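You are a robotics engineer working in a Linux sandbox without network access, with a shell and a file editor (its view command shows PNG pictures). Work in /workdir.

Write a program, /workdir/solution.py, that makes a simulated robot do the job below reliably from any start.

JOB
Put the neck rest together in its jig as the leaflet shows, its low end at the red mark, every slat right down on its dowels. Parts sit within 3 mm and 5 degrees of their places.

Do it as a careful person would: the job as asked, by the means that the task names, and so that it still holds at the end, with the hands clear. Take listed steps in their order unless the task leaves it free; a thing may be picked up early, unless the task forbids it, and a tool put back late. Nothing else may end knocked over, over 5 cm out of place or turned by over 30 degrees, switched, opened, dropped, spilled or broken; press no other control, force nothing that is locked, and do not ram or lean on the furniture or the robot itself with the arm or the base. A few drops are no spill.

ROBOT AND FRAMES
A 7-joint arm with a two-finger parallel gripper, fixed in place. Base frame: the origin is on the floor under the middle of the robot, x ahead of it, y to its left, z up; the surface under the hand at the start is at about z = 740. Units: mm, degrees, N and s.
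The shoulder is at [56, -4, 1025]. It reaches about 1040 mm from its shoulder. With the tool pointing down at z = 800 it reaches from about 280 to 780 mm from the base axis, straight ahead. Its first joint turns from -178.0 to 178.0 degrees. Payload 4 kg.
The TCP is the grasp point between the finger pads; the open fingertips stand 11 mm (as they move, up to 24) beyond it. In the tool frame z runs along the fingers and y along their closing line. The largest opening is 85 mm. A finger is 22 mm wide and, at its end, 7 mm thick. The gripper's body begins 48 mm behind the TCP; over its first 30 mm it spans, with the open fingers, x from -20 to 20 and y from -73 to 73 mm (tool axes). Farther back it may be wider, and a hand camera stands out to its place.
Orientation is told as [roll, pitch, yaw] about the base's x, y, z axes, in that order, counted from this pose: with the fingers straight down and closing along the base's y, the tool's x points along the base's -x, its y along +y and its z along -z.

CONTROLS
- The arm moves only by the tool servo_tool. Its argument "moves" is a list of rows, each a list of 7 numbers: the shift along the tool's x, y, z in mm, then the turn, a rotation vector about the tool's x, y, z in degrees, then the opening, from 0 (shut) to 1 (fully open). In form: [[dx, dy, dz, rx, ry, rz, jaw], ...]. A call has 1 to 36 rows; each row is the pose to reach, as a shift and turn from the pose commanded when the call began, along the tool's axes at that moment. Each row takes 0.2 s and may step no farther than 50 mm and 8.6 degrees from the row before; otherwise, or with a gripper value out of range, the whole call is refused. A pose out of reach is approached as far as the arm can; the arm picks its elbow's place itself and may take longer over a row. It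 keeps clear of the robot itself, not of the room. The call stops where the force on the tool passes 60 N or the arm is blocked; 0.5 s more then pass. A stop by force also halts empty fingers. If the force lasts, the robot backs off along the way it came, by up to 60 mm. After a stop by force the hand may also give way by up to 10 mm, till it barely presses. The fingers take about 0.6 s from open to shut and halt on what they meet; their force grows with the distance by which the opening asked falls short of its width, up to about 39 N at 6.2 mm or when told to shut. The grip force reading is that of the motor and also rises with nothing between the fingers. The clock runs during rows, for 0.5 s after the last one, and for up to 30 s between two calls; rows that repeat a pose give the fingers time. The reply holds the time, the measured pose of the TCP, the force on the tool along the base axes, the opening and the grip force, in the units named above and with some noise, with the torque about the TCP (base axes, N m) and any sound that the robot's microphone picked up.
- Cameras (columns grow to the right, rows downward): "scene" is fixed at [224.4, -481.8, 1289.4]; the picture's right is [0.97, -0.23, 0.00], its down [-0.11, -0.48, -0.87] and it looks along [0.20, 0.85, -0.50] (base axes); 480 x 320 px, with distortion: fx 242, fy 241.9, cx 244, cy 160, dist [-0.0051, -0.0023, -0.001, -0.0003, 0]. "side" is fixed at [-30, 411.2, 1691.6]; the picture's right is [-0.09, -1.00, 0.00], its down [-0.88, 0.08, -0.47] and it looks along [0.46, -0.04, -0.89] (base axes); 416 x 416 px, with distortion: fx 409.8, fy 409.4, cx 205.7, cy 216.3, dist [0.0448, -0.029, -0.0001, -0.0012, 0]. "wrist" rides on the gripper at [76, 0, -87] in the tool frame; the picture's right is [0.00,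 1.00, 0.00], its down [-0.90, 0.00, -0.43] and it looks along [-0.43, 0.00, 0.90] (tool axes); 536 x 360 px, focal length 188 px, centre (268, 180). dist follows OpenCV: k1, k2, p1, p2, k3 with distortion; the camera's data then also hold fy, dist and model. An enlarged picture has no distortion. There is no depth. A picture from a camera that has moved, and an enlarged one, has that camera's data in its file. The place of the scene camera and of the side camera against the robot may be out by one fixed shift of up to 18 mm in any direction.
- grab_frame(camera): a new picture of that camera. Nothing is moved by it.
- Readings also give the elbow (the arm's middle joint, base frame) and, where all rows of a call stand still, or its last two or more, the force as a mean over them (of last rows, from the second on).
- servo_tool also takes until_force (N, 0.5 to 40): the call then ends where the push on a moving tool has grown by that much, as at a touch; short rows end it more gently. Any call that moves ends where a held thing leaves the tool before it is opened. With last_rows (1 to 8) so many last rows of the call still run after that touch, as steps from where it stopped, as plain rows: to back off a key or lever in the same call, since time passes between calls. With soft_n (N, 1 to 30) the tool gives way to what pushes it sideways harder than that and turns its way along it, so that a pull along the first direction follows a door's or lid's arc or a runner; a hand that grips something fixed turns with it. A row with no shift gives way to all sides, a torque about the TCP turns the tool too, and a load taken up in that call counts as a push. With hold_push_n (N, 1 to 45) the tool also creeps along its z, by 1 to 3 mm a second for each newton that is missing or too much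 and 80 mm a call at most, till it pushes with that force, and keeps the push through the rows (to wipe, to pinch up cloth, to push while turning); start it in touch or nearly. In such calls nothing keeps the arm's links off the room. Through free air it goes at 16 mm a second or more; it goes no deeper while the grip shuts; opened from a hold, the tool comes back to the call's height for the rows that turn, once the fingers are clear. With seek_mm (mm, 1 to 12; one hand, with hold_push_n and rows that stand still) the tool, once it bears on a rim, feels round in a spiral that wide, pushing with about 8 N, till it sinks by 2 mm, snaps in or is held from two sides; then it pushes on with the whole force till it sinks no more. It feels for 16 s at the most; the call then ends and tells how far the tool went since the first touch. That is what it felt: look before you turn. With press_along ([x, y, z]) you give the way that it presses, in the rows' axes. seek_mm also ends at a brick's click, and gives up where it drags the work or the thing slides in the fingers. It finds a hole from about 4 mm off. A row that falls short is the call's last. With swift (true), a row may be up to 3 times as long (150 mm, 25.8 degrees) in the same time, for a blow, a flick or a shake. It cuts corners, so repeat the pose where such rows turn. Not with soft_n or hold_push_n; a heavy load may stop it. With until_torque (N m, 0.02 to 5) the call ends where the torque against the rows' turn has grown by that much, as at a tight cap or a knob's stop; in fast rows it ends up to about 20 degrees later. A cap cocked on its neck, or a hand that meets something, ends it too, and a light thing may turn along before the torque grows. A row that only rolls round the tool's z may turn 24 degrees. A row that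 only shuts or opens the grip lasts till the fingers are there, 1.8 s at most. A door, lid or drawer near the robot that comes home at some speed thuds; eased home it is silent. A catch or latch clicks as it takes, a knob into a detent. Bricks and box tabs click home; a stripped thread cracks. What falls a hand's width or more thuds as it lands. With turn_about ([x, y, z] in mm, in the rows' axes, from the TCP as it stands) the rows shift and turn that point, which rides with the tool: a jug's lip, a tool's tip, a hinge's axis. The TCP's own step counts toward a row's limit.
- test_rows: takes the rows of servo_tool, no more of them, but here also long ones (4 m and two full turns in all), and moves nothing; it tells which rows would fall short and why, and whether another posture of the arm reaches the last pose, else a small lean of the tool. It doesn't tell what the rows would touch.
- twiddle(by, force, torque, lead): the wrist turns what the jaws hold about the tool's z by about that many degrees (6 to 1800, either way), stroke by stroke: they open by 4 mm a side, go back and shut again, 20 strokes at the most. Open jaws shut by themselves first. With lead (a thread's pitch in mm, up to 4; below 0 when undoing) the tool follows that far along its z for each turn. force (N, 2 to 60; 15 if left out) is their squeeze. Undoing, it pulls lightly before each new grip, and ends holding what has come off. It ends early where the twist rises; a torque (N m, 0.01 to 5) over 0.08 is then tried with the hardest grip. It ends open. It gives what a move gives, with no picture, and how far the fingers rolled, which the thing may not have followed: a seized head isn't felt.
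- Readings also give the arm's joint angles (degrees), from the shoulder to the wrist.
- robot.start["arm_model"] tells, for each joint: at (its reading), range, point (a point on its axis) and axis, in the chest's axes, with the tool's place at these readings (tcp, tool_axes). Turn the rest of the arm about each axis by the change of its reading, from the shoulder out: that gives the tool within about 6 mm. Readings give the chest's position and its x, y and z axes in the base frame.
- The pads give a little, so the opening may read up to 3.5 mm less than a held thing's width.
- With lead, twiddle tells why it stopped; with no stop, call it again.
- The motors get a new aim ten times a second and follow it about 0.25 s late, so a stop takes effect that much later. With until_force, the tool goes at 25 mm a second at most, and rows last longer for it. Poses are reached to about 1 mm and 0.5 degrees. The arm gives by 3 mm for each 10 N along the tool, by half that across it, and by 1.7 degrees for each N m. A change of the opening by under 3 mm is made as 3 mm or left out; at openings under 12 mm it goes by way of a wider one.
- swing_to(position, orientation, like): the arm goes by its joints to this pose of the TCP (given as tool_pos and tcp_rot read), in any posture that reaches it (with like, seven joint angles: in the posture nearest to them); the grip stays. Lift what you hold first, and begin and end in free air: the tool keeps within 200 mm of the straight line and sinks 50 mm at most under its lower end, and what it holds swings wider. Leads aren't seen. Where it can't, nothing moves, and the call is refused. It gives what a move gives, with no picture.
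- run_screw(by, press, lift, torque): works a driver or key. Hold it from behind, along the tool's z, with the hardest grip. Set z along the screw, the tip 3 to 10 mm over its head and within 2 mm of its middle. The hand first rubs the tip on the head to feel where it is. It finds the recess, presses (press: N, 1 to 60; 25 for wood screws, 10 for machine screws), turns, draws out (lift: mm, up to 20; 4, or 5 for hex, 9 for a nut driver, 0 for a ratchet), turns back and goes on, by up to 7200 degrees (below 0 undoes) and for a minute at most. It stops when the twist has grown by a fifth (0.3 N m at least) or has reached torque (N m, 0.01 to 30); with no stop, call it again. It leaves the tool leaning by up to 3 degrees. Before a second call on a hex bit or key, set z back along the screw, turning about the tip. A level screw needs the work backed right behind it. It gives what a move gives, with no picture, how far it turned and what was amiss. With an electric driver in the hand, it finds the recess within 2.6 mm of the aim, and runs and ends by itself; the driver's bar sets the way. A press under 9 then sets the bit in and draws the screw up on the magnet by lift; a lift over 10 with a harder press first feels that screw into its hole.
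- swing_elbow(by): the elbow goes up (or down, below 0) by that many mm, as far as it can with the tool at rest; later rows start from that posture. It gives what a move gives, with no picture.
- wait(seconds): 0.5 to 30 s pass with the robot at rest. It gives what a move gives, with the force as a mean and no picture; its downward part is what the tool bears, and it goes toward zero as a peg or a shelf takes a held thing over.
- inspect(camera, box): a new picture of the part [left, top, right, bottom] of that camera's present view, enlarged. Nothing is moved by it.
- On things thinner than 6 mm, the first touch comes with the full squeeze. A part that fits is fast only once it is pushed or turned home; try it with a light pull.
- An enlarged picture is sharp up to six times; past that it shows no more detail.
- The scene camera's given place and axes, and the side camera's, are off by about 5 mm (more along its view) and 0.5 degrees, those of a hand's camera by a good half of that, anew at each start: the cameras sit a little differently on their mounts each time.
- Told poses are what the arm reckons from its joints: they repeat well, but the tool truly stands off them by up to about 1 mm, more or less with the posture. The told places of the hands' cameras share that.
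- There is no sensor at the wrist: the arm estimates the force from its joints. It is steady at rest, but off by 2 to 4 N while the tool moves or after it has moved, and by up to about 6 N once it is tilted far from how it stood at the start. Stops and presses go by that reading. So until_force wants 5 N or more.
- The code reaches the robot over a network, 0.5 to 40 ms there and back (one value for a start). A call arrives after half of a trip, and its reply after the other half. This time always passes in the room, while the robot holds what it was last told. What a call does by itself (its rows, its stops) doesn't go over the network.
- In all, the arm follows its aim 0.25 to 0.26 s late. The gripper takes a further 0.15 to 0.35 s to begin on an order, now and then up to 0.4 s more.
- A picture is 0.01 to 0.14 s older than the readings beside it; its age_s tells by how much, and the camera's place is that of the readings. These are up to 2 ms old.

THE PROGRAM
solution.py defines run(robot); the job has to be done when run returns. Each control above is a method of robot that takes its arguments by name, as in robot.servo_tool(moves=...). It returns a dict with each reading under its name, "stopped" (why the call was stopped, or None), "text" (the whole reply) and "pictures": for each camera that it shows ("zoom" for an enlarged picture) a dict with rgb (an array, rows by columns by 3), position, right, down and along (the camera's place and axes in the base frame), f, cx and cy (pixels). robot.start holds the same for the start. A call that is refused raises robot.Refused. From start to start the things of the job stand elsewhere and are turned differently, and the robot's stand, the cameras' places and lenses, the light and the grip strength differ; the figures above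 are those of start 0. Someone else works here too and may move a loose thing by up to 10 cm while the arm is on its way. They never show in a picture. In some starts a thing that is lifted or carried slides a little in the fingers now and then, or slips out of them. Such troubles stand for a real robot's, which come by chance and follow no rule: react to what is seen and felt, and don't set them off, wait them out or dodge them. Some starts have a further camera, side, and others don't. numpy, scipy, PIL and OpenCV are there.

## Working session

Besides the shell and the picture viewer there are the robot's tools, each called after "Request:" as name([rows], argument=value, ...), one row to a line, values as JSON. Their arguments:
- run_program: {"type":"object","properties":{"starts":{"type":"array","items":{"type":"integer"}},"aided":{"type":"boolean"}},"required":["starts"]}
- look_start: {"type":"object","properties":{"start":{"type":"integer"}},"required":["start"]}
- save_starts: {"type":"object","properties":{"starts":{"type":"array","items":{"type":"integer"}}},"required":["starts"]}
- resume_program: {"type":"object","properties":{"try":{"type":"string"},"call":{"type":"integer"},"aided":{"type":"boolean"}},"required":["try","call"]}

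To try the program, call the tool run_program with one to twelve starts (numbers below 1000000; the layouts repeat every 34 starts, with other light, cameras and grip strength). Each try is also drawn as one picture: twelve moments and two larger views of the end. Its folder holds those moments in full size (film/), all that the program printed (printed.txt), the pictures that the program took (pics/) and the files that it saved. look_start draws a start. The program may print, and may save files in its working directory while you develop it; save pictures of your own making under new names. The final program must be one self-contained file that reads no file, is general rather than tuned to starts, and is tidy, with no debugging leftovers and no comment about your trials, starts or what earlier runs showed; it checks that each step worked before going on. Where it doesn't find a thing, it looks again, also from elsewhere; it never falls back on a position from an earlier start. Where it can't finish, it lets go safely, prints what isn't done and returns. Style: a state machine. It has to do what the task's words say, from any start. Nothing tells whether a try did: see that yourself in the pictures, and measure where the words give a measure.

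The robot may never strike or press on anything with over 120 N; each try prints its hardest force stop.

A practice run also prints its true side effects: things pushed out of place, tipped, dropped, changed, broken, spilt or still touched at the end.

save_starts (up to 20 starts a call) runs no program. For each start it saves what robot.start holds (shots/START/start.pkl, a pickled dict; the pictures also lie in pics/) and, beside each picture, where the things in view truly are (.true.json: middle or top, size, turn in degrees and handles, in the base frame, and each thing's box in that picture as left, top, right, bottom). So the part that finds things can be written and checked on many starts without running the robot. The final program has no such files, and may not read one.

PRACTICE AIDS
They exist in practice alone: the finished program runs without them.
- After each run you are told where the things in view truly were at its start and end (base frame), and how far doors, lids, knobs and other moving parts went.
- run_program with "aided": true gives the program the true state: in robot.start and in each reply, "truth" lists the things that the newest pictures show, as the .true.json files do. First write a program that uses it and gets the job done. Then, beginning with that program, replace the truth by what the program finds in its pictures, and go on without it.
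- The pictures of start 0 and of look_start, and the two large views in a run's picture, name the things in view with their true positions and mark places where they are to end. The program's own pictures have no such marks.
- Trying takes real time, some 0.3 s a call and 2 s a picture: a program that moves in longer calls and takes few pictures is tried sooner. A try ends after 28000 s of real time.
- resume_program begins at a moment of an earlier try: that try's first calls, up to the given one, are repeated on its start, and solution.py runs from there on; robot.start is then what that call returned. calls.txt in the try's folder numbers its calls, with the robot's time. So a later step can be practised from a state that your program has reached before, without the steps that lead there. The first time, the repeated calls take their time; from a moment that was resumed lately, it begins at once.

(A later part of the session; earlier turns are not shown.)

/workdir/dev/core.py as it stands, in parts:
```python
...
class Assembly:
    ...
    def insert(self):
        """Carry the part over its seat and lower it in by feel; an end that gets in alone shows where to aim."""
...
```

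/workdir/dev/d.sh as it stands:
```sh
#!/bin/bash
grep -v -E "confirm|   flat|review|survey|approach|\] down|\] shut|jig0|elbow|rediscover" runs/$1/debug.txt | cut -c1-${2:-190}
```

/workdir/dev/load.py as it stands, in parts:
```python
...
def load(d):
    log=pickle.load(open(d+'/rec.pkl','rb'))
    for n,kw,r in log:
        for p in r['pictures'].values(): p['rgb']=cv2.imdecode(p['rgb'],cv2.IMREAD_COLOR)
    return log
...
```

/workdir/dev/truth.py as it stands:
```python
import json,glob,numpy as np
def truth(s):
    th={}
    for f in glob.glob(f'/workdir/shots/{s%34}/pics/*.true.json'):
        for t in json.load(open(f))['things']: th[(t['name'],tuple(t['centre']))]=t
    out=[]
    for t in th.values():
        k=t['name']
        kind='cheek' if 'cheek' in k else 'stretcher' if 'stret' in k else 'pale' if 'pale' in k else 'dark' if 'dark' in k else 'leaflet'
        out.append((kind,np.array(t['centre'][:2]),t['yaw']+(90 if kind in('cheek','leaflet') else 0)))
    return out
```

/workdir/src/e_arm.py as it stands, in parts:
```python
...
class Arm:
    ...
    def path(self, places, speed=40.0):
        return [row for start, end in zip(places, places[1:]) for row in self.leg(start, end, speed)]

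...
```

View /workdir/view/a.png

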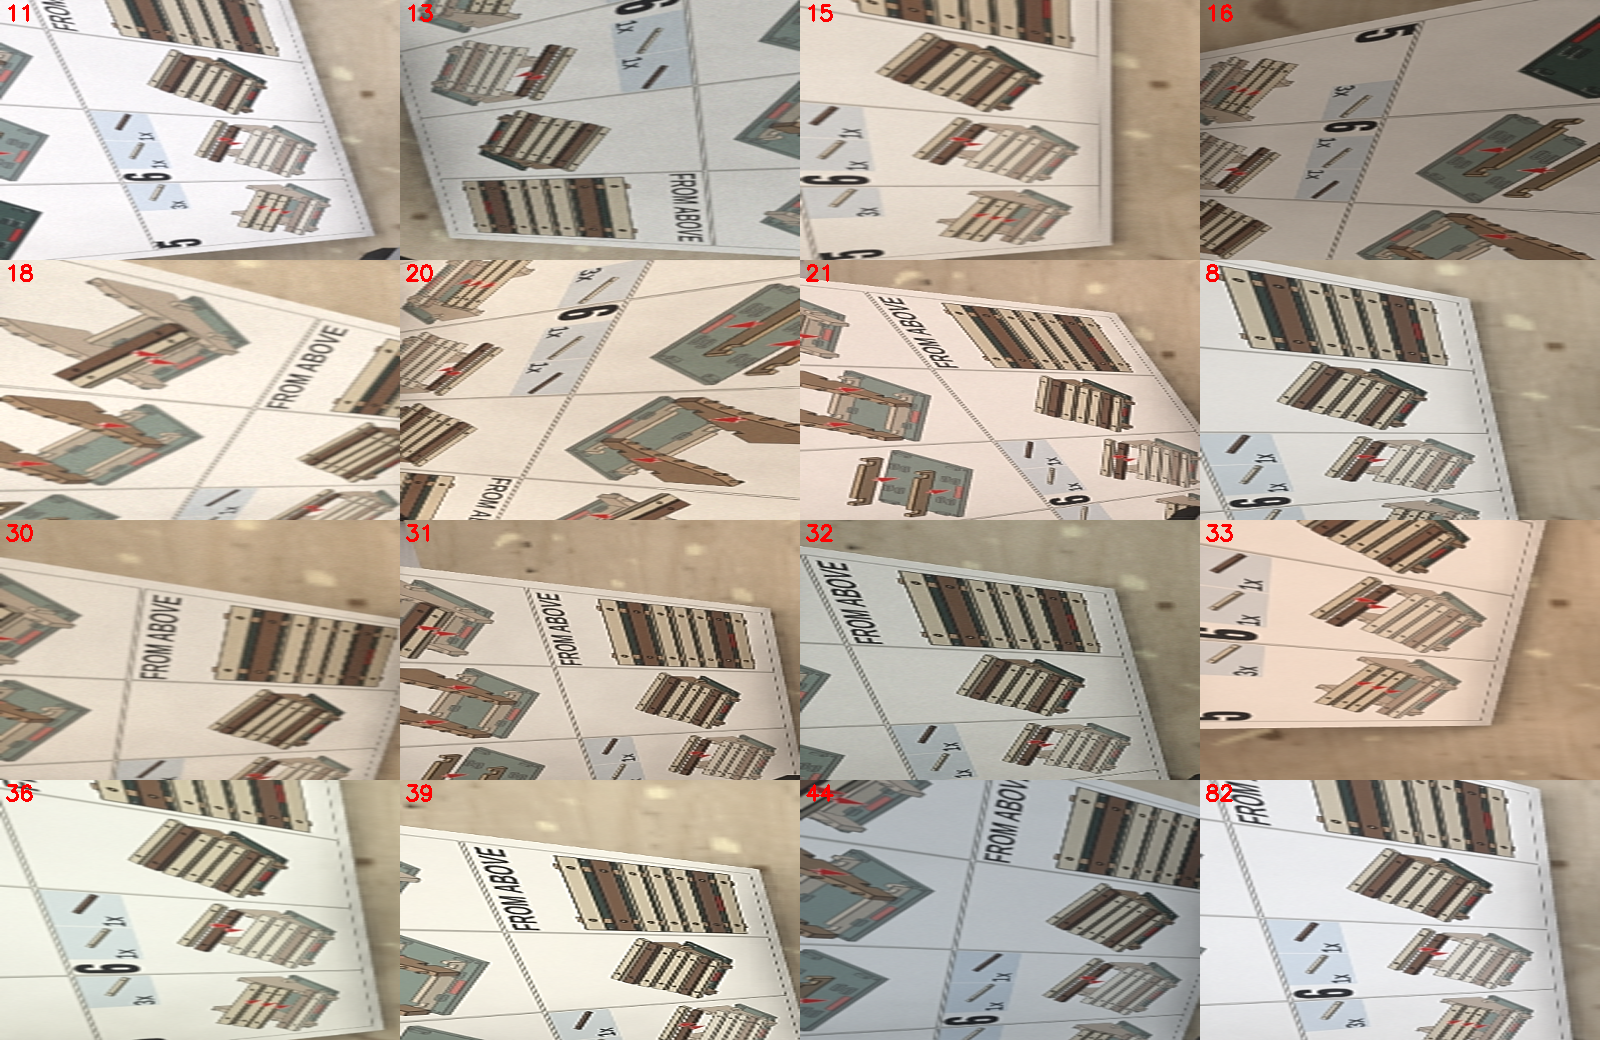

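Request:
run_program(starts=[32,101,102,103,104,105,106,107,108,109,110,111], aided=true)

```text
start 32: the program ran to its end; ended at 491 s after 269 calls; force stops 0; side effects: none; picture: runs/033_start32/film.png
truly, at the start (base frame, mm): notched stretcher middle [328.0, 444.0, 754.0], turned 45.0 degrees; notched stretcher middle [305.0, 469.0, 754.0], turned 44.0 degrees; dowelled cheek middle [222.0, 632.0, 793.0], turned -42.0 degrees; dowelled cheek middle [148.0, 661.0, 793.0], turned -38.0 degrees; pale drilled slat middle [596.0, 208.0, 747.0], turned 43.0 degrees; dark drilled slat middle [766.0, 91.0, 747.0], turned 46.0 degrees; pale drilled slat middle [622.0, 150.0, 747.0], turned 44.0 degrees; pale drilled slat middle [711.0, 119.0, 747.0], turned 45.0 degrees; pale drilled slat middle [276.0, 540.0, 747.0], turned 43.0 degrees; dark drilled slat middle [233.0, 573.0, 747.0], turned 45.0 degrees; pale drilled slat middle [858.0, 81.0, 747.0], turned 50.0 degrees
truly, at the end (base frame, mm): notched stretcher middle [527.0, 385.0, 766.0], turned -45.0 degrees; notched stretcher middle [428.0, 286.0, 766.0], turned -45.0 degrees; dowelled cheek middle [549.0, 266.0, 805.0], turned -45.0 degrees; dowelled cheek middle [407.0, 407.0, 805.0], turned -45.0 degrees; pale drilled slat middle [395.0, 254.0, 793.0], turned -45.0 degrees; dark drilled slat middle [530.0, 388.0, 847.0], turned -45.0 degrees; pale drilled slat middle [450.0, 308.0, 807.0], turned -45.0 degrees; pale drilled slat middle [502.0, 361.0, 835.0], turned -45.0 degrees; pale drilled slat middle [476.0, 335.0, 820.0], turned -45.0 degrees; dark drilled slat middle [423.0, 281.0, 798.0], turned -45.0 degrees; pale drilled slat middle [560.0, 418.0, 851.0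], turned -45.0 degrees

start 101: the program ran to its end; ended at 499 s after 268 calls; force stops 0; side effects: none; picture: runs/033_start101/film.png
truly, at the start (base frame, mm): notched stretcher middle [447.0, 79.0, 754.0], turned 8.0 degrees; notched stretcher middle [470.0, 129.0, 754.0], turned 0.0 degrees; dowelled cheek middle [465.0, 289.0, 793.0], turned -92.0 degrees; dowelled cheek middle [542.0, 387.0, 793.0], turned -106.0 degrees; pale drilled slat middle [462.0, -281.0, 747.0], turned -3.0 degrees; dark drilled slat middle [500.0, -470.0, 747.0], turned -3.0 degrees; pale drilled slat middle [475.0, -348.0, 747.0], turned 4.0 degrees; pale drilled slat middle [454.0, -405.0, 747.0], turned -1.0 degrees; pale drilled slat middle [601.0, 179.0, 747.0], turned 3.0 degrees; dark drilled slat middle [470.0, 241.0, 747.0], turned 0.0 degrees; pale drilled slat middle [472.0, -554.0, 747.0], turned 8.0 degrees
truly, at the end (base frame, mm): notched stretcher middle [545.0, -100.0, 766.0], turned -90.0 degrees; notched stretcher middle [405.0, -100.0, 766.0], turned -90.0 degrees; dowelled cheek middle [476.0, -200.0, 805.0], turned -90.0 degrees; dowelled cheek middle [475.0, 0.0, 805.0], turned -90.0 degrees; pale drilled slat middle [359.0, -99.0, 793.0], turned -90.0 degrees; dark drilled slat middle [398.0, -99.0, 798.0], turned -90.0 degrees; pale drilled slat middle [436.0, -100.0, 807.0], turned 90.0 degrees; pale drilled slat middle [473.0, -100.0, 820.0], turned 90.0 degrees; pale drilled slat middle [591.0, -100.0, 851.0], turned -90.0 degrees; dark drilled slat middle [550.0, -100.0, 847.0], turned -90.0 degrees; pale drilled slat middle [510.0, -100.0, 835.0], turned 90.0 degrees

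start 102: the program ran to its end; ended at 855 s after 407 calls; force stops 0; side effects: none; picture: runs/033_start102/film.png
truly, at the start (base frame, mm): notched stretcher middle [443.0, 486.0, 754.0], turned -137.0 degrees; notched stretcher middle [354.0, 466.0, 754.0], turned 45.0 degrees; dowelled cheek middle [291.0, 624.0, 793.0], turned -45.0 degrees; dowelled cheek middle [170.0, 617.0, 793.0], turned -49.0 degrees; pale drilled slat middle [661.0, 178.0, 747.0], turned 49.0 degrees; dark drilled slat middle [766.0, 35.0, 747.0], turned 44.0 degrees; pale drilled slat middle [719.0, 152.0, 747.0], turned 44.0 degrees; pale drilled slat middle [712.0, 61.0, 747.0], turned 46.0 degrees; pale drilled slat middle [344.0, 536.0, 747.0], turned -133.0 degrees; dark drilled slat middle [268.0, 538.0, 747.0], turned 45.0 degrees; pale drilled slat middle [877.0, 36.0, 747.0], turned 34.0 degrees
truly, at the end (base frame, mm): notched stretcher middle [463.0, 251.0, 766.0], turned 135.0 degrees; notched stretcher middle [563.0, 350.0, 766.0], turned -45.0 degrees; dowelled cheek middle [584.0, 230.0, 805.0], turned -45.0 degrees; dowelled cheek middle [442.0, 371.0, 805.0], turned -45.0 degrees; pale drilled slat middle [431.0, 219.0, 793.0], turned -45.0 degrees; dark drilled slat middle [565.0, 353.0, 847.0], turned -45.0 degrees; pale drilled slat middle [485.0, 273.0, 807.0], turned -45.0 degrees; pale drilled slat middle [538.0, 325.0, 835.0], turned -45.0 degrees; pale drilled slat middle [511.0, 299.0, 820.0], turned 135.0 degrees; dark drilled slat middle [458.0, 246.0, 798.0], turned -45.0 degrees; pale drilled slat middle [595.0, 382.0, 851.0], turned -45.0 degrees
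In state 'approach': the part is no longer where it was seen
In state 'verify': the part is not seen in its place
In state 'verify': the part is not seen in its place
In state 'press': the part is not right down in its place

start 103: the program ran to its end; ended at 1136 s after 465 calls; force stops 0; side effects: none; picture: runs/033_start103/film.png
truly, at the start (base frame, mm): notched stretcher middle [476.0, 372.0, 754.0], turned 1.0 degrees; notched stretcher middle [552.0, 406.0, 754.0], turned 0.0 degrees; dowelled cheek middle [493.0, 592.0, 793.0], turned -94.0 degrees; dowelled cheek middle [598.0, 665.0, 793.0], turned -92.0 degrees; pale drilled slat middle [516.0, 18.0, 747.0], turned -4.0 degrees; dark drilled slat middle [520.0, -167.0, 747.0], turned 0.0 degrees; pale drilled slat middle [553.0, -45.0, 747.0], turned 2.0 degrees; pale drilled slat middle [480.0, -105.0, 747.0], turned 2.0 degrees; pale drilled slat middle [509.0, 486.0, 747.0], turned 0.0 degrees; dark drilled slat middle [520.0, 541.0, 747.0], turned 0.0 degrees; pale drilled slat middle [650.0, -272.0, 747.0], turned 21.0 degrees
truly, at the end (base frame, mm): notched stretcher middle [455.0, 200.0, 766.0], turned -90.0 degrees; notched stretcher middle [595.0, 200.0, 766.0], turned 90.0 degrees; dowelled cheek middle [525.0, 100.0, 805.0], turned -90.0 degrees; dowelled cheek middle [524.0, 300.0, 805.0], turned -90.0 degrees; pale drilled slat middle [408.0, 199.0, 793.0], turned 90.0 degrees; dark drilled slat middle [599.0, 201.0, 847.0], turned 90.0 degrees; pale drilled slat middle [485.0, 200.0, 807.0], turned -90.0 degrees; pale drilled slat middle [641.0, 201.0, 851.0], turned 90.0 degrees; pale drilled slat middle [559.0, 200.0, 835.0], turned -90.0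 degrees; dark drilled slat middle [447.0, 200.0, 798.0], turned -90.0 degrees; pale drilled slat middle [522.0, 200.0, 820.0], turned -90.0 degrees; leaflet middle [873.0, 242.0, 873.0], turned -98.0 degrees
In state 'insert': the part slipped out of the fingers
In state 'insert': the part slipped out of the fingers
In state 'take': a finger came down on something
In state 'take': the part slipped out of the fingers
In state 'insert': the part slipped out of the fingers
In state 'insert': the part slipped out of the fingers
In state 'take': the part slipped out of the fingers

start 104: the program ran to its end; ended at 646 s after 319 calls; force stops 0; side effects: none; picture: runs/033_start104/film.png
truly, at the start (base frame, mm): notched stretcher middle [296.0, 485.0, 754.0], turned 50.0 degrees; notched stretcher middle [241.0, 494.0, 754.0], turned 45.0 degrees; dowelled cheek middle [136.0, 617.0, 793.0], turned -44.0 degrees; dowelled cheek middle [69.0, 679.0, 793.0], turned -61.0 degrees; pale drilled slat middle [510.0, 182.0, 747.0], turned 36.0 degrees; dark drilled slat middle [705.0, 108.0, 747.0], turned 37.0 degrees; pale drilled slat middle [579.0, 156.0, 747.0], turned 45.0 degrees; pale drilled slat middle [589.0, 94.0, 747.0], turned 43.0 degrees; pale drilled slat middle [259.0, 588.0, 747.0], turned 50.0 degrees; dark drilled slat middle [168.0, 585.0, 747.0], turned 45.0 degrees; pale drilled slat middle [719.0, -7.0, 747.0], turned -124.0 degrees
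truly, at the end (base frame, mm): notched stretcher middle [456.0, 385.0, 766.0], turned -45.0 degrees; notched stretcher middle [357.0, 286.0, 766.0], turned -45.0 degrees; dowelled cheek middle [477.0, 264.0, 805.0], turned -45.0 degrees; dowelled cheek middle [336.0, 406.0, 805.0], turned -45.0 degrees; pale drilled slat middle [324.0, 253.0, 793.0], turned -45.0 degrees; dark drilled slat middle [351.0, 281.0, 798.0], turned -45.0 degrees; pale drilled slat middle [379.0, 307.0, 807.0], turned -45.0 degrees; pale drilled slat middle [431.0, 360.0, 835.0], turned -45.0 degrees; pale drilled slat middle [405.0, 333.0, 820.0], turned -45.0 degrees; dark drilled slat middle [459.0, 387.0, 847.0], turned -45.0 degrees; pale drilled slat middle [489.0, 417.0, 851.0], turned 135.0 degrees; leaflet middle [678.0, 558.0, 873.0], turned -45.0 degrees
In state 'insert': the part slipped out of the fingers
In state 'approach': the part is no longer where it was seen
In state 'insert': the part slipped out of the fingers

start 105: the program ran to its end; ended at 694 s after 316 calls; force stops 0; side effects: none; picture: runs/033_start105/film.png
truly, at the start (base frame, mm): notched stretcher middle [355.0, 459.0, 754.0], turned 41.0 degrees; notched stretcher middle [289.0, 469.0, 754.0], turned -136.0 degrees; dowelled cheek middle [179.0, 590.0, 793.0], turned -46.0 degrees; dowelled cheek middle [192.0, 734.0, 793.0], turned -51.0 degrees; pale drilled slat middle [615.0, 207.0, 747.0], turned -133.0 degrees; dark drilled slat middle [758.0, 67.0, 747.0], turned -130.0 degrees; pale drilled slat middle [640.0, 157.0, 747.0], turned 45.0 degrees; pale drilled slat middle [748.0, 185.0, 747.0], turned 41.0 degrees; pale drilled slat middle [260.0, 528.0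, 747.0], turned 47.0 degrees; dark drilled slat middle [233.0, 574.0, 747.0], turned 45.0 degrees; pale drilled slat middle [835.0, 25.0, 747.0], turned 46.0 degrees
truly, at the end (base frame, mm): notched stretcher middle [526.0, 385.0, 766.0], turned -45.0 degrees; notched stretcher middle [428.0, 286.0, 766.0], turned 135.0 degrees; dowelled cheek middle [548.0, 265.0, 805.0], turned -45.0 degrees; dowelled cheek middle [406.0, 406.0, 805.0], turned -45.0 degrees; pale drilled slat middle [395.0, 252.0, 793.0], turned 135.0 degrees; dark drilled slat middle [422.0, 280.0, 798.0], turned 135.0 degrees; pale drilled slat middle [449.0, 307.0, 807.0], turned -45.0 degrees; pale drilled slat middle [475.0, 333.0, 820.0], turned -45.0 degrees; pale drilled slat middle [502.0, 360.0, 835.0], turned -45.0 degrees; dark drilled slat middle [529.0, 388.0, 847.0], turned -45.0 degrees; pale drilled slat middle [559.0, 417.0, 851.0], turned -45.0 degrees
In state 'insert': the part slipped out of the fingers
In state 'insert': the part slipped out of the fingers
In state 'approach': the part is no longer where it was seen

start 106: the program ran to its end; ended at 489 s after 267 calls; force stops 0; side effects: none; picture: runs/033_start106/film.png
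truly, at the start (base frame, mm): notched stretcher middle [321.0, 511.0, 754.0], turned 41.0 degrees; notched stretcher middle [293.0, 559.0, 754.0], turned 49.0 degrees; dowelled cheek middle [183.0, 668.0, 793.0], turned -41.0 degrees; dowelled cheek middle [153.0, 744.0, 793.0], turned -40.0 degrees; pale drilled slat middle [630.0, 279.0, 747.0], turned 44.0 degrees; dark drilled slat middle [715.0, 142.0, 747.0], turned 43.0 degrees; pale drilled slat middle [628.0, 198.0, 747.0], turned 47.0 degrees; pale drilled slat middle [623.0, 121.0, 747.0], turned 44.0 degrees; pale drilled slat middle [312.0, 649.0, 747.0], turned 43.0 degrees; dark drilled slat middle [197.0, 609.0, 747.0], turned 45.0 degrees; pale drilled slat middle [796.0, 72.0, 747.0], turned 30.0 degrees
truly, at the end (base frame, mm): notched stretcher middle [492.0, 421.0, 766.0], turned -45.0 degrees; notched stretcher middle [392.0, 322.0, 766.0], turned -45.0 degrees; dowelled cheek middle [512.0, 300.0, 805.0], turned -45.0 degrees; dowelled cheek middle [371.0, 442.0, 805.0], turned -45.0 degrees; pale drilled slat middle [359.0, 290.0, 793.0], turned -45.0 degrees; dark drilled slat middle [386.0, 317.0, 798.0], turned -45.0 degrees; pale drilled slat middle [440.0, 370.0, 820.0], turned -45.0 degrees; pale drilled slat middle [466.0, 396.0, 835.0], turned -45.0 degrees; pale drilled slat middle [524.0, 453.0, 851.0], turned -45.0 degrees; dark drilled slat middle [494.0, 424.0, 847.0], turned -45.0 degrees; pale drilled slat middle [413.0, 344.0, 807.0], turned -45.0 degrees; leaflet middle [669.0, 607.0, 873.0], turned -47.0 degrees

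start 107: the program ran to its end; ended at 644 s after 305 calls; force stops 0; side effects: none; picture: runs/033_start107/film.png
truly, at the start (base frame, mm): notched stretcher middle [430.0, 17.0, 754.0], turned 0.0 degrees; notched stretcher middle [435.0, 69.0, 754.0], turned -1.0 degrees; dowelled cheek middle [425.0, 240.0, 793.0], turned -88.0 degrees; dowelled cheek middle [461.0, 314.0, 793.0], turned -84.0 degrees; pale drilled slat middle [430.0, -333.0, 747.0], turned -4.0 degrees; dark drilled slat middle [437.0, -515.0, 747.0], turned 178.0 degrees; pale drilled slat middle [499.0, -406.0, 747.0], turned 2.0 degrees; pale drilled slat middle [470.0, -458.0, 747.0], turned 0.0 degrees; pale drilled slat middle [456.0, 128.0, 747.0], turned -2.0 degrees; dark drilled slat middle [470.0, 191.0, 747.0], turned 0.0 degrees; pale drilled slat middle [433.0, -628.0, 747.0], turned 20.0 degrees
truly, at the end (base frame, mm): notched stretcher middle [545.0, -150.0, 766.0], turned -90.0 degrees; notched stretcher middle [405.0, -150.0, 766.0], turned 90.0 degrees; dowelled cheek middle [475.0, -49.0, 805.0], turned -90.0 degrees; dowelled cheek middle [475.0, -249.0, 805.0], turned -90.0 degrees; pale drilled slat middle [358.0, -149.0, 793.0], turned -90.0 degrees; dark drilled slat middle [397.0, -149.0, 798.0], turned -90.0 degrees; pale drilled slat middle [435.0, -149.0, 807.0], turned 90.0 degrees; pale drilled slat middle [472.0, -149.0, 820.0], turned 90.0 degrees; pale drilled slat middle [509.0, -150.0, 835.0], turned 90.0 degrees; dark drilled slat middle [549.0, -149.0, 847.0], turned -90.0 degrees; pale drilled slat middle [591.0, -149.0, 851.0], turned -90.0 degrees
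In state 'approach': the part is no longer where it was seen

start 108: the program ran to its end; ended at 659 s after 316 calls; force stops 0; side effects: none; picture: runs/033_start108/film.png
truly, at the start (base frame, mm): notched stretcher middle [490.0, 522.0, 754.0], turned 39.0 degrees; notched stretcher middle [389.0, 526.0, 754.0], turned 45.0 degrees; dowelled cheek middle [255.0, 590.0, 793.0], turned -46.0 degrees; dowelled cheek middle [284.0, 698.0, 793.0], turned -40.0 degrees; pale drilled slat middle [657.0, 192.0, 747.0], turned 50.0 degrees; dark drilled slat middle [824.0, 101.0, 747.0], turned 43.0 degrees; pale drilled slat middle [729.0, 164.0, 747.0], turned 47.0 degrees; pale drilled slat middle [776.0, 132.0, 747.0], turned 47.0 degrees; pale drilled slat middle [359.0, 560.0, 747.0], turned 43.0 degrees; dark drilled slat middle [303.0, 574.0, 747.0], turned 45.0 degrees; pale drilled slat middle [921.0, 59.0, 747.0], turned -134.0 degrees
truly, at the end (base frame, mm): notched stretcher middle [598.0, 385.0, 766.0], turned -45.0 degrees; notched stretcher middle [499.0, 286.0, 766.0], turned -45.0 degrees; dowelled cheek middle [619.0, 265.0, 805.0], turned -45.0 degrees; dowelled cheek middle [478.0, 407.0, 805.0], turned -45.0 degrees; pale drilled slat middle [466.0, 253.0, 793.0], turned -45.0 degrees; dark drilled slat middle [494.0, 281.0, 798.0], turned -45.0 degrees; pale drilled slat middle [521.0, 308.0, 807.0], turned -45.0 degrees; pale drilled slat middle [547.0, 334.0, 820.0], turned -45.0 degrees; pale drilled slat middle [573.0, 361.0, 835.0], turned -45.0 degrees; dark drilled slat middle [601.0, 388.0, 847.0], turned -45.0 degrees; pale drilled slat middle [631.0, 417.0, 851.0], turned 135.0 degrees
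In state 'insert': the part slipped out of the fingers

start 109: the program ran to its end; ended at 522 s after 273 calls; force stops 0; side effects: none; picture: runs/033_start109/film.png
truly, at the start (base frame, mm): notched stretcher middle [469.0, 178.0, 754.0], turned -6.0 degrees; notched stretcher middle [457.0, 223.0, 754.0], turned 0.0 degrees; dowelled cheek middle [466.0, 402.0, 793.0], turned -87.0 degrees; dowelled cheek middle [457.0, 468.0, 793.0], turned -86.0 degrees; pale drilled slat middle [452.0, -199.0, 747.0], turned -2.0 degrees; dark drilled slat middle [455.0, -363.0, 747.0], turned -1.0 degrees; pale drilled slat middle [456.0, -262.0, 747.0], turned 1.0 degrees; pale drilled slat middle [470.0, -308.0, 747.0], turned 0.0 degrees; pale drilled slat middle [437.0, 269.0, 747.0], turned -1.0 degrees; dark drilled slat middle [446.0, 344.0, 747.0], turned 3.0 degrees; pale drilled slat middle [503.0, -462.0, 747.0], turned -19.0 degrees; leaflet middle [852.0, 62.0, 873.0], turned -94.0 degrees
truly, at the end (base frame, mm): notched stretcher middle [545.0, 0.0, 766.0], turned 90.0 degrees; notched stretcher middle [405.0, 0.0, 766.0], turned 90.0 degrees; dowelled cheek middle [474.0, -100.0, 805.0], turned -90.0 degrees; dowelled cheek middle [475.0, 100.0, 805.0], turned -90.0 degrees; pale drilled slat middle [358.0, 1.0, 793.0], turned 90.0 degrees; dark drilled slat middle [397.0, 1.0, 798.0], turned 90.0 degrees; pale drilled slat middle [590.0, 1.0, 851.0], turned 90.0 degrees; pale drilled slat middle [509.0, 0.0, 835.0], turned 90.0 degrees; pale drilled slat middle [472.0, 0.0, 820.0], turned 90.0 degrees; dark drilled slat middle [549.0, 0.0, 847.0], turned 90.0 degrees; pale drilled slat middle [435.0, 0.0, 807.0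], turned 90.0 degrees

start 110: the program ran to its end; ended at 515 s after 281 calls; force stops 0; side effects: none; picture: runs/033_start110/film.png
truly, at the start (base frame, mm): notched stretcher middle [473.0, 76.0, 754.0], turned -1.0 degrees; notched stretcher middle [442.0, 115.0, 754.0], turned 0.0 degrees; dowelled cheek middle [464.0, 290.0, 793.0], turned -86.0 degrees; dowelled cheek middle [530.0, 353.0, 793.0], turned -90.0 degrees; pale drilled slat middle [474.0, -274.0, 747.0], turned 174.0 degrees; dark drilled slat middle [489.0, -464.0, 747.0], turned 2.0 degrees; pale drilled slat middle [571.0, -346.0, 747.0], turned 5.0 degrees; pale drilled slat middle [445.0, -408.0, 747.0], turned 1.0 degrees; pale drilled slat middle [442.0, 179.0, 747.0], turned 5.0 degrees; dark drilled slat middle [470.0, 241.0, 747.0], turned 0.0 degrees; pale drilled slat middle [531.0, -590.0, 747.0], turned 18.0 degrees
truly, at the end (base frame, mm): notched stretcher middle [545.0, -100.0, 766.0], turned -90.0 degrees; notched stretcher middle [405.0, -100.0, 766.0], turned -90.0 degrees; dowelled cheek middle [476.0, -200.0, 805.0], turned -90.0 degrees; dowelled cheek middle [476.0, 0.0, 805.0], turned -90.0 degrees; pale drilled slat middle [359.0, -100.0, 793.0], turned 90.0 degrees; dark drilled slat middle [398.0, -100.0, 798.0], turned -90.0 degrees; pale drilled slat middle [436.0, -100.0, 807.0], turned 90.0 degrees; pale drilled slat middle [473.0, -100.0, 820.0], turned 90.0 degrees; pale drilled slat middle [510.0, -100.0, 835.0], turned 90.0 degrees; dark drilled slat middle [550.0, -100.0, 847.0], turned -90.0 degrees; pale drilled slat middle [591.0, -101.0, 851.0], turned -90.0 degrees

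start 111: the program ran to its end; ended at 496 s after 273 calls; force stops 0; side effects: none; picture: runs/033_start111/film.png
truly, at the start (base frame, mm): notched stretcher middle [253.0, 519.0, 754.0], turned 43.0 degrees; notched stretcher middle [213.0, 541.0, 754.0], turned 42.0 degrees; dowelled cheek middle [122.0, 685.0, 793.0], turned -44.0 degrees; dowelled cheek middle [167.0, 787.0, 793.0], turned -44.0 degrees; pale drilled slat middle [552.0, 298.0, 747.0], turned 45.0 degrees; dark drilled slat middle [707.0, 198.0, 747.0], turned 45.0 degrees; pale drilled slat middle [582.0, 226.0, 747.0], turned 47.0 degrees; pale drilled slat middle [626.0, 198.0, 747.0], turned 46.0 degrees; pale drilled slat middle [194.0, 608.0, 747.0], turned 46.0 degrees; dark drilled slat middle [146.0, 638.0, 747.0], turned 45.0 degrees; pale drilled slat middle [723.0, 85.0, 747.0], turned 32.0 degrees
truly, at the end (base frame, mm): notched stretcher middle [456.0, 456.0, 766.0], turned 135.0 degrees; notched stretcher middle [357.0, 358.0, 766.0], turned 135.0 degrees; dowelled cheek middle [477.0, 336.0, 805.0], turned -45.0 degrees; dowelled cheek middle [336.0, 478.0, 805.0], turned -45.0 degrees; pale drilled slat middle [324.0, 325.0, 793.0], turned 135.0 degrees; dark drilled slat middle [352.0, 353.0, 798.0], turned 135.0 degrees; pale drilled slat middle [431.0, 432.0, 835.0], turned 135.0 degrees; pale drilled slat middle [488.0, 489.0, 851.0], turned 135.0 degrees; pale drilled slat middle [405.0, 406.0, 820.0], turned 135.0 degrees; dark drilled slat middle [459.0, 460.0, 847.0], turned 135.0 degrees; pale drilled slat middle [379.0, 379.0, 807.0], turned 135.0 degrees
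```

```bash
cd /workdir; grep -n "TROUBLE" runs/033_start102/debug.txt | cut -c1-90; dev/d.sh 033_start102 200 | grep -v "in place" | sed -n '1,200p' | awk '/TROUBLE verify/&&!f{f=NR} {a[NR]=$0} END{for(i=f-14;i<f+62;i++)print a[i]}' | cut -c1-175
```

```text
7:[34] TROUBLE approach the part is no longer where it was seen time: 73.8 | tool_pos: [43
132:[188] TROUBLE verify the part is not seen in its place time: 385.3 | tool_pos: [394.5,
159:[221] TROUBLE verify the part is not seen in its place time: 464.4 | tool_pos: [394.1,
185:[256] TROUBLE press the part is not right down in its place time: 551.0 | tool_pos: [4















[22] jig [513.58 301.06 751.4 ] 44.82 [-2.97 -0.55 -0.86 -0.15  0.21  0.03] [0.67 0.69]
[30] == step 0 stretcher [443.35 486.65 739.4 ] roll 0.0 hand [-7.45  0.   34.33] [ 0.31 -0.   -0.95] 26.0 1.5 True 0 0
[40] straightened [41.5, 27.4, 15.7, 68.3, -7.4, 85.3, 5.6] None
[45] astray stretcher [0.14 0.12 0.11 0.11 0.09 0.08]
[45] == step 0 stretcher [354.38 466.41 739.4 ] roll 0.0 hand [-16.19   0.    33.66] [ 0.17 -0.   -0.98] 26.0 4.68 True 0 0
[52] taken [ 0.39  0.44  0.   -0.   -0.   -0.14] 0.47
[52] HELD stretcher [353.33 466.14 753.16] 44.55 0.0
[52]    truth notched stretcher in part [-0.33  0.13  0.84] in tool [-0.18 -0.14 -0.88] 45.0 0
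[52] slide [ 0.  0. -0.]
[55] in hand [0.   0.   0.06] 0.36 [-0.12  0.02  0.1  -0.01 -0.44  0.01] 0.35 16.0
[55] HELD stretcher [563.4  349.63 795.16] -45.15 0.0
[55]    truth notched stretcher in part [ 0.17 -0.72  0.84] in tool [ 0.31  0.72 -0.8 ] -45.0 0
[57] insert True [ 0.21  0.2   8.49  0.01 -0.05  0.03] [-1.8, -0.5, 1.1] [59.7, 58.5, 39.6, 70.4, -27.2, 59.1, -67.5]
[58] ends [0.28 0.14 8.05] [0.28 0.27 9.03] -0.23 0.37
[59] jiggled [-0.09 -0.52 -0.47 -0.29  0.12  0.08] [-1.9, 0.5, 1.6] stopped in row 6: it sank and bears again, or is held from two sides; the commanded pose is now the measure
[60] ends [ 0.04 -0.67 -0.96] [ 0.04 -0.37  0.23] -0.46 0.37
[64] pressed -0.18
[68] == step 1 stretcher [465.32 540.11 739.4 ] roll 0.0 hand [-7.45  0.   34.33] [ 0.31 -0.   -0.95] 26.0 1.48 True 0 0
[76] taken [ 0.38 -1.39  0.   -0.   -0.    0.43] 0.36
[76] HELD stretcher [465.08 538.78 753.53] 42.81 0.0
[76]    truth notched stretcher in part [0.09 0.22 0.47] in tool [ 0.23 -0.22 -0.42] -137.0 0
[76] slide [ 0.  0. -0.]
[77] route 14.0 12.0 18 22
[79] in hand [-0.   -0.    0.01] 0.42 [ 2.31 -0.   -1.13  0.02  1.94 -0.04] 0.53 16.0
[79] HELD stretcher [464.88 249.35 793.66] -45.6 2.27
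[79]    truth notched stretcher in part [-1.84  0.52  1.27] in tool [-1.28 -0.51 -1.84] 134.0 0
[82] insert True [ 0.4  -1.1   3.24 -0.14  0.57  0.09] [-0.9, -0.8, 0.7] [63.9, 44.5, 28.1, 103.0, 1.0, 35.8, -89.2]
[83] ends [-0.84 -0.96 -3.49] [-0.43 -1.24  9.56] 3.17 0.45
[84] jiggled [ 1.56 -1.43 -1.72  0.03  2.24  0.76] [-0.2, -0.5, 0.2] stopped in row 6: it sank and bears again, or is held from two sides; the commanded pose is now the measur
[85] ends [ 1.94 -0.11 -3.45] [ 1.97 -2.75  0.17] -1.2 0.48
[89] pressed 0.06
[92] == step 2 cheek [291.41 625.   739.4 ] roll 0.0 hand [17.6   0.   59.22] [ 0.31 -0.   -0.95] 30.0 0.75 True 0 0
[99] taken [ 0.2  -0.52  0.    0.   -0.   -0.24] 0.44
[99] HELD cheek [290.72 624.74 792.42] 44.64 0.0
[99]    truth dowelled cheek in part [-0.32 -0.72  0.58] in tool [-0.13  0.72 -0.65] -45.0 0
[99] slide [0. 0. 0.]
[100] route 24.0 0.0 34 36
[103] in hand [ 0.01 -0.03  0.15] 0.43 [-0.14 -0.01  0.43 -0.03  0.04 -0.04] 0.43 20.0
[103] HELD cheek [584.7  230.19 851.86] 45.18 0.0
[103]    truth dowelled cheek in part [ 0.07 -0.36  1.14] in tool [ 0.43  0.36 -1.06] -45.0 0
[105] insert False [ 0.25  0.03  0.07  0.03 -0.01 -0.03] [-3.6, -0.7, 2.8] [11.3, 43.9, -14.3, 93.6, 4.6, 26.8, 21.1]
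[106] ends [0.26 0.08 0.01] [ 0.26 -0.02  0.11] -0.02 0.46
[110] == step 3 cheek [171.13 617.36 739.4 ] roll -0.0 hand [17.6   0.   59.22] [ 0.31 -0.   -0.95] 30.0 1.19 True 0 0
[117] taken [-0.18 -0.52  0.    0.   -0.   -0.21] 0.39
[117] HELD cheek [170.18 616.32 792.31] 40.98 0.0
[117]    truth dowelled cheek in part [ 0.41 -0.78  0.69] in tool [ 0.6   0.78 -0.53] -49.0 0
[117] slide [ 0.  0. -0.]
[120] in hand [-0.01 -0.01 -0.13] 0.49 [-0.09  0.    0.17 -0.03  0.05 -0.02] 0.49 20.0
[120] HELD cheek [441.78 370.33 851.44] 45.05 0.0
[120]    truth dowelled cheek in part [-0.08 -0.39  0.56] in tool [ 0.09  0.39 -0.56] -45.0 0
[122] insert True [ 1.16  0.17 13.79  0.05 -0.28 -0.19] [-3.6, 0.6, 0.6] [33.9, 38.3, -15.0, 102.8, 24.2, 22.8, -20.1]
[123] ends [ 0.97  0.5  13.83] [ 0.98 -0.15 13.95] 0.25 0.52
[124] jiggled [-0.42  0.08 -0.39  0.06 -0.93 -0.08] [-2.6, -0.7, 0.5] stopped in row 6: it sank and bears again, or is held from two sides; the commanded pose is now the measu
[125] ends [-0.82  0.23 -0.89] [-0.82 -0.07  0.53] 0.52 0.49
[129] == step 4 pale [662.89 178.58 739.4 ] roll -0.0 hand [-7.26  0.   27.75] [ 0.31 -0.   -0.95] 39.0 1.83 True 0 0
[136] taken [ 1.12 -0.02  0.   -0.   -0.   -0.07] 0.79
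[136] HELD pale [661.02 177.87 747.06] 48.72 0.0
[136]    truth pale drilled slat in part [0.08 0.11 0.94] in tool [ 0.37 -0.11 -0.86] 49.0 0
[136] slide [ 0.  0. -0.]
[139] in hand [ 0.   -0.01 -0.19] 0.66 [-0.17  0.03  0.19 -0.    0.08 -0.05] 0.67 29.2
[139] HELD pale [429.19 217.31 822.41] -44.36 3.75
```

```bash
cd /workdir && sed -n '117,200p' runs/033_start102/debug.txt | grep -v -E "confirm|   flat|survey|\] down|\] shut|elbow|HELD|slide" | cut -c1-170
```

```text
[165] in hand [-0.   -0.04 -0.22] 0.57 [-0.    0.03  0.3   0.    0.39 -0.05] 0.57 28.8
[165]    truth dark drilled slat in part [0.14 0.47 0.69] in tool [ 0.34 -0.47 -0.62] -44.0 10
[168] insert False [-0.01  0.76  9.18  0.19 -0.5   0.35] [-2.5, -0.4, 3.3] [67.4, 35.7, 33.1, 115.1, -2.9, 22.3, -84.6]
[169] ends [0.69 0.17 3.77] [ 0.38  1.35 14.83] -2.67 0.73
[171] jiggled [-0.06 -5.09 10.44  0.46 -2.9  -3.18] [1.7, 2.2, -2.2] None
[172] ends [0.36 0.47 4.59] [ -0.29 -10.66  16.35] -0.48 0.71
[175] ends [ 1.25 -2.67 29.92] [ 1.26 -1.51 30.17] -0.04 0.55
[178] insert False [ 0.36  1.22  8.81  0.27 -0.3  -0.09] [-4.9, -1.1, 3.9] [62.1, 34.3, 29.2, 114.6, -6.0, 23.0, -79.6]
[179] ends [1.   1.39 4.  ] [ 0.75  1.04 13.85] -2.52 0.72
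[180] jiggled [-1.55  9.65  0.62  0.68  0.22  4.4 ] [-0.8, -1.6, 0.4] stopped in row 6: it sank and bears again, or is held from two sides; the commanded pose is now the 
[181] ends [-1.83 17.33  0.42] [-1.24  1.97  0.83] -0.07 0.6
[185] pressed 1.4
[188] in place dark [ 0.5  -0.06  0.01  0.   -0.04 -0.21] 0.14
[195] in place pale [-1.42 -0.84  0.06 -0.   -0.05 -0.72] 0.44
[195] astray dark [466.17 254.17 791.76] 139.63 -14.2 0.5 [0.57 0.57 0.56 0.5  0.5  0.49]
[195] rediscover dark [(array([464.86, 252.88, 799.03]), -14, 0.5)]
[195] == step 5 dark [466.17 254.17 791.76] roll -14.2 hand [ 7.26 -0.   27.75] [-0.31  0.   -0.95] 33.0 5.98 True 0 0
[195] route 15.0 0.0 27 32
[198] approach [-0.08 -0.93 -0.24 -0.   -0.03  0.13] 0.51 [93.9, 21.2, 56.5, 118.1, -1.2, 32.7, -83.5]
[201] approach [ 0.09  0.24  0.06  0.    0.03 -0.12] 0.47 [57.9, 29.7, 18.6, 118.8, 27.9, 18.6, -110.5]
[205] taken [ 0.14 -0.43 -0.11  0.    0.03 -0.12] 0.65
[205]    truth dark drilled slat in part [0.1  0.32 2.38] in tool [ 0.65  0.32 -2.29] -40.0 13
[209] in hand [ 0.    0.05 -0.27] 0.52 [-0.66  0.89 -3.94 -0.04  1.9   0.32] 0.58 29.2
[209]    truth dark drilled slat in part [-0.35  0.98  1.59] in tool [ 0.83  0.98 -1.4 ] -44.0 8
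[211] insert False [ 0.29 -0.54  8.53  0.18  0.47 -0.19] [-3.3, -1.0, 2.3] [56.1, 33.6, 16.2, 114.2, 23.1, 24.8, -109.9]
[212] ends [-0.32 -0.85  3.59] [-0.07 -0.23 13.62] 2.41 0.74
[213] jiggled [ -0.37 -10.6   -0.51   0.03  -0.98   4.42] [-2.8, -0.9, -0.2] stopped in row 6: it sank and bears again, or is held from two sides; the commanded pose is n
[214] ends [-0.99 -2.92 -1.46] [ -0.39 -18.32   0.52] 1.54 0.63
[218] pressed 1.68
[221] in place dark [-0.7   0.18  0.03 -0.   -0.05  0.28] 0.14
[228] in place pale [-0.15 -0.03  0.    0.   -0.02 -0.31] 0.49
[228] astray dark [467.72 254.42 792.12] 140.28 -16.89 0.52 [0.57 0.57 0.57 0.57 0.57 0.51]
[228] rediscover dark [(array([466.21, 252.84, 799.29]), -17, 0.52)]
[228] == step 5 dark [467.72 254.42 792.12] roll -16.89 hand [ 9.93 -0.   27.95] [-0.42  0.   -0.91] 35.0 6.54 True 0 0
[228] route 18.0 0.0 32 36
[231] approach [ 0.1  -0.76 -0.23 -0.   -0.04  0.14] 0.46 [85.0, 18.3, 32.6, 121.1, 33.5, 33.3, -124.8]
[233] approach [ 0.29  1.07  0.33 -0.01 -0.12  0.38] 0.41 [74.6, 33.6, 34.9, 122.9, 33.1, 12.6, -122.0]
[237] taken [-0.48 -0.92 -0.29  0.01  0.17 -0.55] 0.65
[237]    truth dark drilled slat in part [0.23 0.81 1.94] in tool [ 0.59  0.81 -1.87] -39.0 14
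[241] in hand [-0.   -0.63 -4.41] 0.11 [-2.1  -0.48 -3.38 -0.09  5.22 -0.07] 0.56 29.2
[241]    truth dark drilled slat in part [0.35 0.97 5.15] in tool [ 1.37  0.96 -4.97] -44.0 10
[244] insert False [-0.72  0.17 10.43  0.3   0.6   0.1 ] [-3.8, -1.4, 6.3] [59.9, 33.0, 19.7, 114.9, 22.3, 25.0, -108.6]
[245] ends [-1.08  0.36  7.68] [-0.97 -0.01 13.32] 1.01 0.6
[247] jiggled [-3.42  3.27 11.02  0.54  0.5  -0.59] [-0.1, 1.3, -1.4] None
[248] ends [-3.17  4.31 10.6 ] [-3.22  2.22 11.34] -0.72 0.6
[253] pressed 10.1
[255] pressed again 12.28
[263] in place pale [ 0.12 -1.62  0.11 -0.   -0.01 -0.17] 0.16
[263] astray dark [455.86 243.54 796.65] 137.56 -15.12 0.44 [0.29 0.25 0.22 0.21 0.16 0.16]
[263] rediscover dark [(array([454.88, 241.79, 803.87]), -15, 0.44), (array([459.36, 245.54, 793.92]), -5, 0.23)]
[263] == step 5 dark [455.86 243.54 796.65] roll -15.12 hand [42.26 -0.   34.25] [-0.31  0.   -0.95] 33.0 13.05 True 0 0
[263] route 15.0 0.0 24 28
[266] approach [ 0.66 -1.06 -0.33  0.   -0.01  0.04] 0.39 [76.4, 13.0, 30.9, 118.2, 13.0, 36.5, -101.6]
[268] approach [-1.07 -0.27 -0.   -0.01  0.05 -0.18] 0.53 [65.4, 27.2, 26.3, 121.3, 5.5, 18.3, -93.4]
[272] taken [-2.16  0.3   0.22  0.01 -0.06  0.21] 0.14
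[272]    truth dark drilled slat in part [-0.52  0.88  2.41] in tool [ 1.25  0.88 -2.12] -42.0 13
```

```bash
cd /workdir && grep -E "in place|== step|ends|insert " runs/033_start102/debug.txt | sed -n '8,24p;38,70p' | cut -c1-150; python3 - <<'E'
import sys; sys.path.insert(0,'dev')
from load import *
log=load('runs/033_start102')
for i in (127,164,168,len(log)-1):
    print(i,[(t['name'],t.get('centre'),t['yaw'],t['tilt']) for t in log[i][2].get('truth',[]) if 'cheek' in t['name'] or 'dark' in t['name']])
E
```

```text
[60] ends [ 0.04 -0.67 -0.96] [ 0.04 -0.37  0.23] -0.46 0.37
[68] in place stretcher [-0.35  0.06 -0.    0.    0.    0.02] 0.49
[68] == step 1 stretcher [465.32 540.11 739.4 ] roll 0.0 hand [-7.45  0.   34.33] [ 0.31 -0.   -0.95] 26.0 1.48 True 0 0
[82] insert True [ 0.4  -1.1   3.24 -0.14  0.57  0.09] [-0.9, -0.8, 0.7] [63.9, 44.5, 28.1, 103.0, 1.0, 35.8, -89.2]
[83] ends [-0.84 -0.96 -3.49] [-0.43 -1.24  9.56] 3.17 0.45
[85] ends [ 1.94 -0.11 -3.45] [ 1.97 -2.75  0.17] -1.2 0.48
[92] in place stretcher [ 0.26 -0.24 -0.   -0.    0.    0.28] 0.45
[92] == step 2 cheek [291.41 625.   739.4 ] roll 0.0 hand [17.6   0.   59.22] [ 0.31 -0.   -0.95] 30.0 0.75 True 0 0
[105] insert False [ 0.25  0.03  0.07  0.03 -0.01 -0.03] [-3.6, -0.7, 2.8] [11.3, 43.9, -14.3, 93.6, 4.6, 26.8, 21.1]
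[106] ends [0.26 0.08 0.01] [ 0.26 -0.02  0.11] -0.02 0.46
[110] in place cheek [ 1.08 -0.2   0.    0.    0.   -0.03] 0.38
[110] == step 3 cheek [171.13 617.36 739.4 ] roll -0.0 hand [17.6   0.   59.22] [ 0.31 -0.   -0.95] 30.0 1.19 True 0 0
[122] insert True [ 1.16  0.17 13.79  0.05 -0.28 -0.19] [-3.6, 0.6, 0.6] [33.9, 38.3, -15.0, 102.8, 24.2, 22.8, -20.1]
[123] ends [ 0.97  0.5  13.83] [ 0.98 -0.15 13.95] 0.25 0.52
[125] ends [-0.82  0.23 -0.89] [-0.82 -0.07  0.53] 0.52 0.49
[129] in place cheek [-0.67 -0.25  0.   -0.    0.   -0.31] 0.4
[129] == step 4 pale [662.89 178.58 739.4 ] roll -0.0 hand [-7.26  0.   27.75] [ 0.31 -0.   -0.95] 39.0 1.83 True 0 0
[195] == step 5 dark [466.17 254.17 791.76] roll -14.2 hand [ 7.26 -0.   27.75] [-0.31  0.   -0.95] 33.0 5.98 True 0 0
[211] insert False [ 0.29 -0.54  8.53  0.18  0.47 -0.19] [-3.3, -1.0, 2.3] [56.1, 33.6, 16.2, 114.2, 23.1, 24.8, -109.9]
[212] ends [-0.32 -0.85  3.59] [-0.07 -0.23 13.62] 2.41 0.74
[214] ends [-0.99 -2.92 -1.46] [ -0.39 -18.32   0.52] 1.54 0.63
[221] in place dark [-0.7   0.18  0.03 -0.   -0.05  0.28] 0.14
[228] in place pale [-0.15 -0.03  0.    0.   -0.02 -0.31] 0.49
[228] == step 5 dark [467.72 254.42 792.12] roll -16.89 hand [ 9.93 -0.   27.95] [-0.42  0.   -0.91] 35.0 6.54 True 0 0
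[244] insert False [-0.72  0.17 10.43  0.3   0.6   0.1 ] [-3.8, -1.4, 6.3] [59.9, 33.0, 19.7, 114.9, 22.3, 25.0, -108.6]
[245] ends [-1.08  0.36  7.68] [-0.97 -0.01 13.32] 1.01 0.6
[248] ends [-3.17  4.31 10.6 ] [-3.22  2.22 11.34] -0.72 0.6
[263] in place pale [ 0.12 -1.62  0.11 -0.   -0.01 -0.17] 0.16
[263] == step 5 dark [455.86 243.54 796.65] roll -15.12 hand [42.26 -0.   34.25] [-0.31  0.   -0.95] 33.0 13.05 True 0 0
[280] insert True [-0.04  0.13 20.23 -0.28 -0.38  0.04] [-1.1, -2.4, 0.6] [69.6, 31.8, 29.8, 114.6, 4.2, 27.1, -94.6]
[281] ends [2.7  0.01 6.61] [ 1.66  0.23 27.07] -5.48 0.71
[283] ends [0.56 1.05 2.6 ] [ 0.33  1.83 12.44] 2.13 0.6
[285] ends [ 0.07 -1.4  -3.2 ] [0.13 0.76 1.94] 2.89 0.29
[292] in place dark [-0.1  -0.65 -0.11  0.    0.13 -0.73] 0.36
[292] == step 6 pale [721.15 152.5  739.4 ] roll 0.0 hand [-7.26  0.   27.75] [ 0.31 -0.   -0.95] 39.0 1.9 True 0 0
[304] insert False [ 0.11 -0.1   7.85  0.02 -0.09 -0.06] [-1.8, -0.6, -0.1] [72.0, 37.8, 40.3, 114.4, -20.3, 18.4, -70.6]
[305] ends [0.48 0.01 5.17] [ 0.41 -0.22 10.67] -1.49 0.74
[313] in place pale [ 0.29 -0.26  0.07  0.   -0.16 -0.56] 0.45
[313] == step 7 pale [344.56 536.18 739.4 ] roll 0.0 hand [-7.26  0.   27.75] [ 0.31 -0.   -0.95] 39.0 1.96 True 0 0
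[326] insert False [-0.36  0.45  7.91  0.05  0.13 -0.02] [-2.9, -1.0, 1.1] [65.7, 35.8, 31.1, 113.0, -2.2, 12.4, -89.2]
[327] ends [0.01 0.5  5.39] [-0.05  0.4  10.6 ] -1.63 0.73
[334] in place pale [ 0.47  0.04 -0.02  0.   -0.18 -0.44] 0.44
[334] == step 8 pale [713.57  61.64 739.4 ] roll -0.0 hand [-7.26  0.   27.75] [ 0.31 -0.   -0.95] 39.0 2.13 True 0 0
[346] insert True [ 0.3   0.32 13.71  0.19 -0.12 -0.31] [-2.3, -0.1, -1.0] [72.0, 39.3, 42.3, 105.4, -23.3, 21.1, -70.2]
[347] ends [ 0.54  0.87 11.81] [ 0.5  -0.24 15.68] -0.99 0.72
[350] ends [-0.86  3.73  2.52] [-1.02 -3.04  6.58] 0.4 0.78
[358] in place pale [ 0.03 -0.1   0.04 -0.   -0.25 -0.62] 0.45
[358] == step 9 dark [766.93  35.89 739.4 ] roll 0.0 hand [-7.26  0.   27.75] [ 0.31 -0.   -0.95] 39.0 2.09 True 0 0
[370] insert True [ 0.18  0.5  13.67  0.17 -0.19 -0.19] [-2.2, -0.4, -1.5] [60.4, 43.2, 28.4, 83.0, -2.8, 44.2, -85.9]
[371] ends [ 0.6   0.84 10.47] [ 0.5   0.16 17.03] -1.69 0.59
127 [('dowelled cheek', [584.0, 230.0, 805.0], -45.0, 0), ('dowelled cheek', [442.0, 371.0, 805.0], -45.0, 0), ('dark drilled slat', [766.0, 35.0, 747.0], 44.0, 0), ('dark drilled slat', [268.0, 538.0, 747.0], 45.0, 0)]
164 [('dowelled cheek', [584.0, 230.0, 805.0], -45.0, 0), ('dowelled cheek', [442.0, 371.0, 805.0], -45.0, 0), ('dark drilled slat', [766.0, 35.0, 747.0], 44.0, 0), ('dark drilled slat', [456.0, 242.0, 827.0], -44.0, 10)]
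168 [('dowelled cheek', [584.0, 230.0, 805.0], -45.0, 0), ('dowelled cheek', [442.0, 371.0, 805.0], -45.0, 0), ('dark drilled slat', [766.0, 35.0, 747.0], 44.0, 0), ('dark drilled slat', [458.0, 246.0, 807.0], -45.0, 10)]
407 [('dowelled cheek', [584.0, 230.0, 805.0], -45.0, 0), ('dowelled cheek', [442.0, 371.0, 805.0], -45.0, 0), ('dark drilled slat', [565.0, 353.0, 847.0], -45.0, 12), ('dark drilled slat', [458.0, 246.0, 798.0], -45.0, 10)]
```

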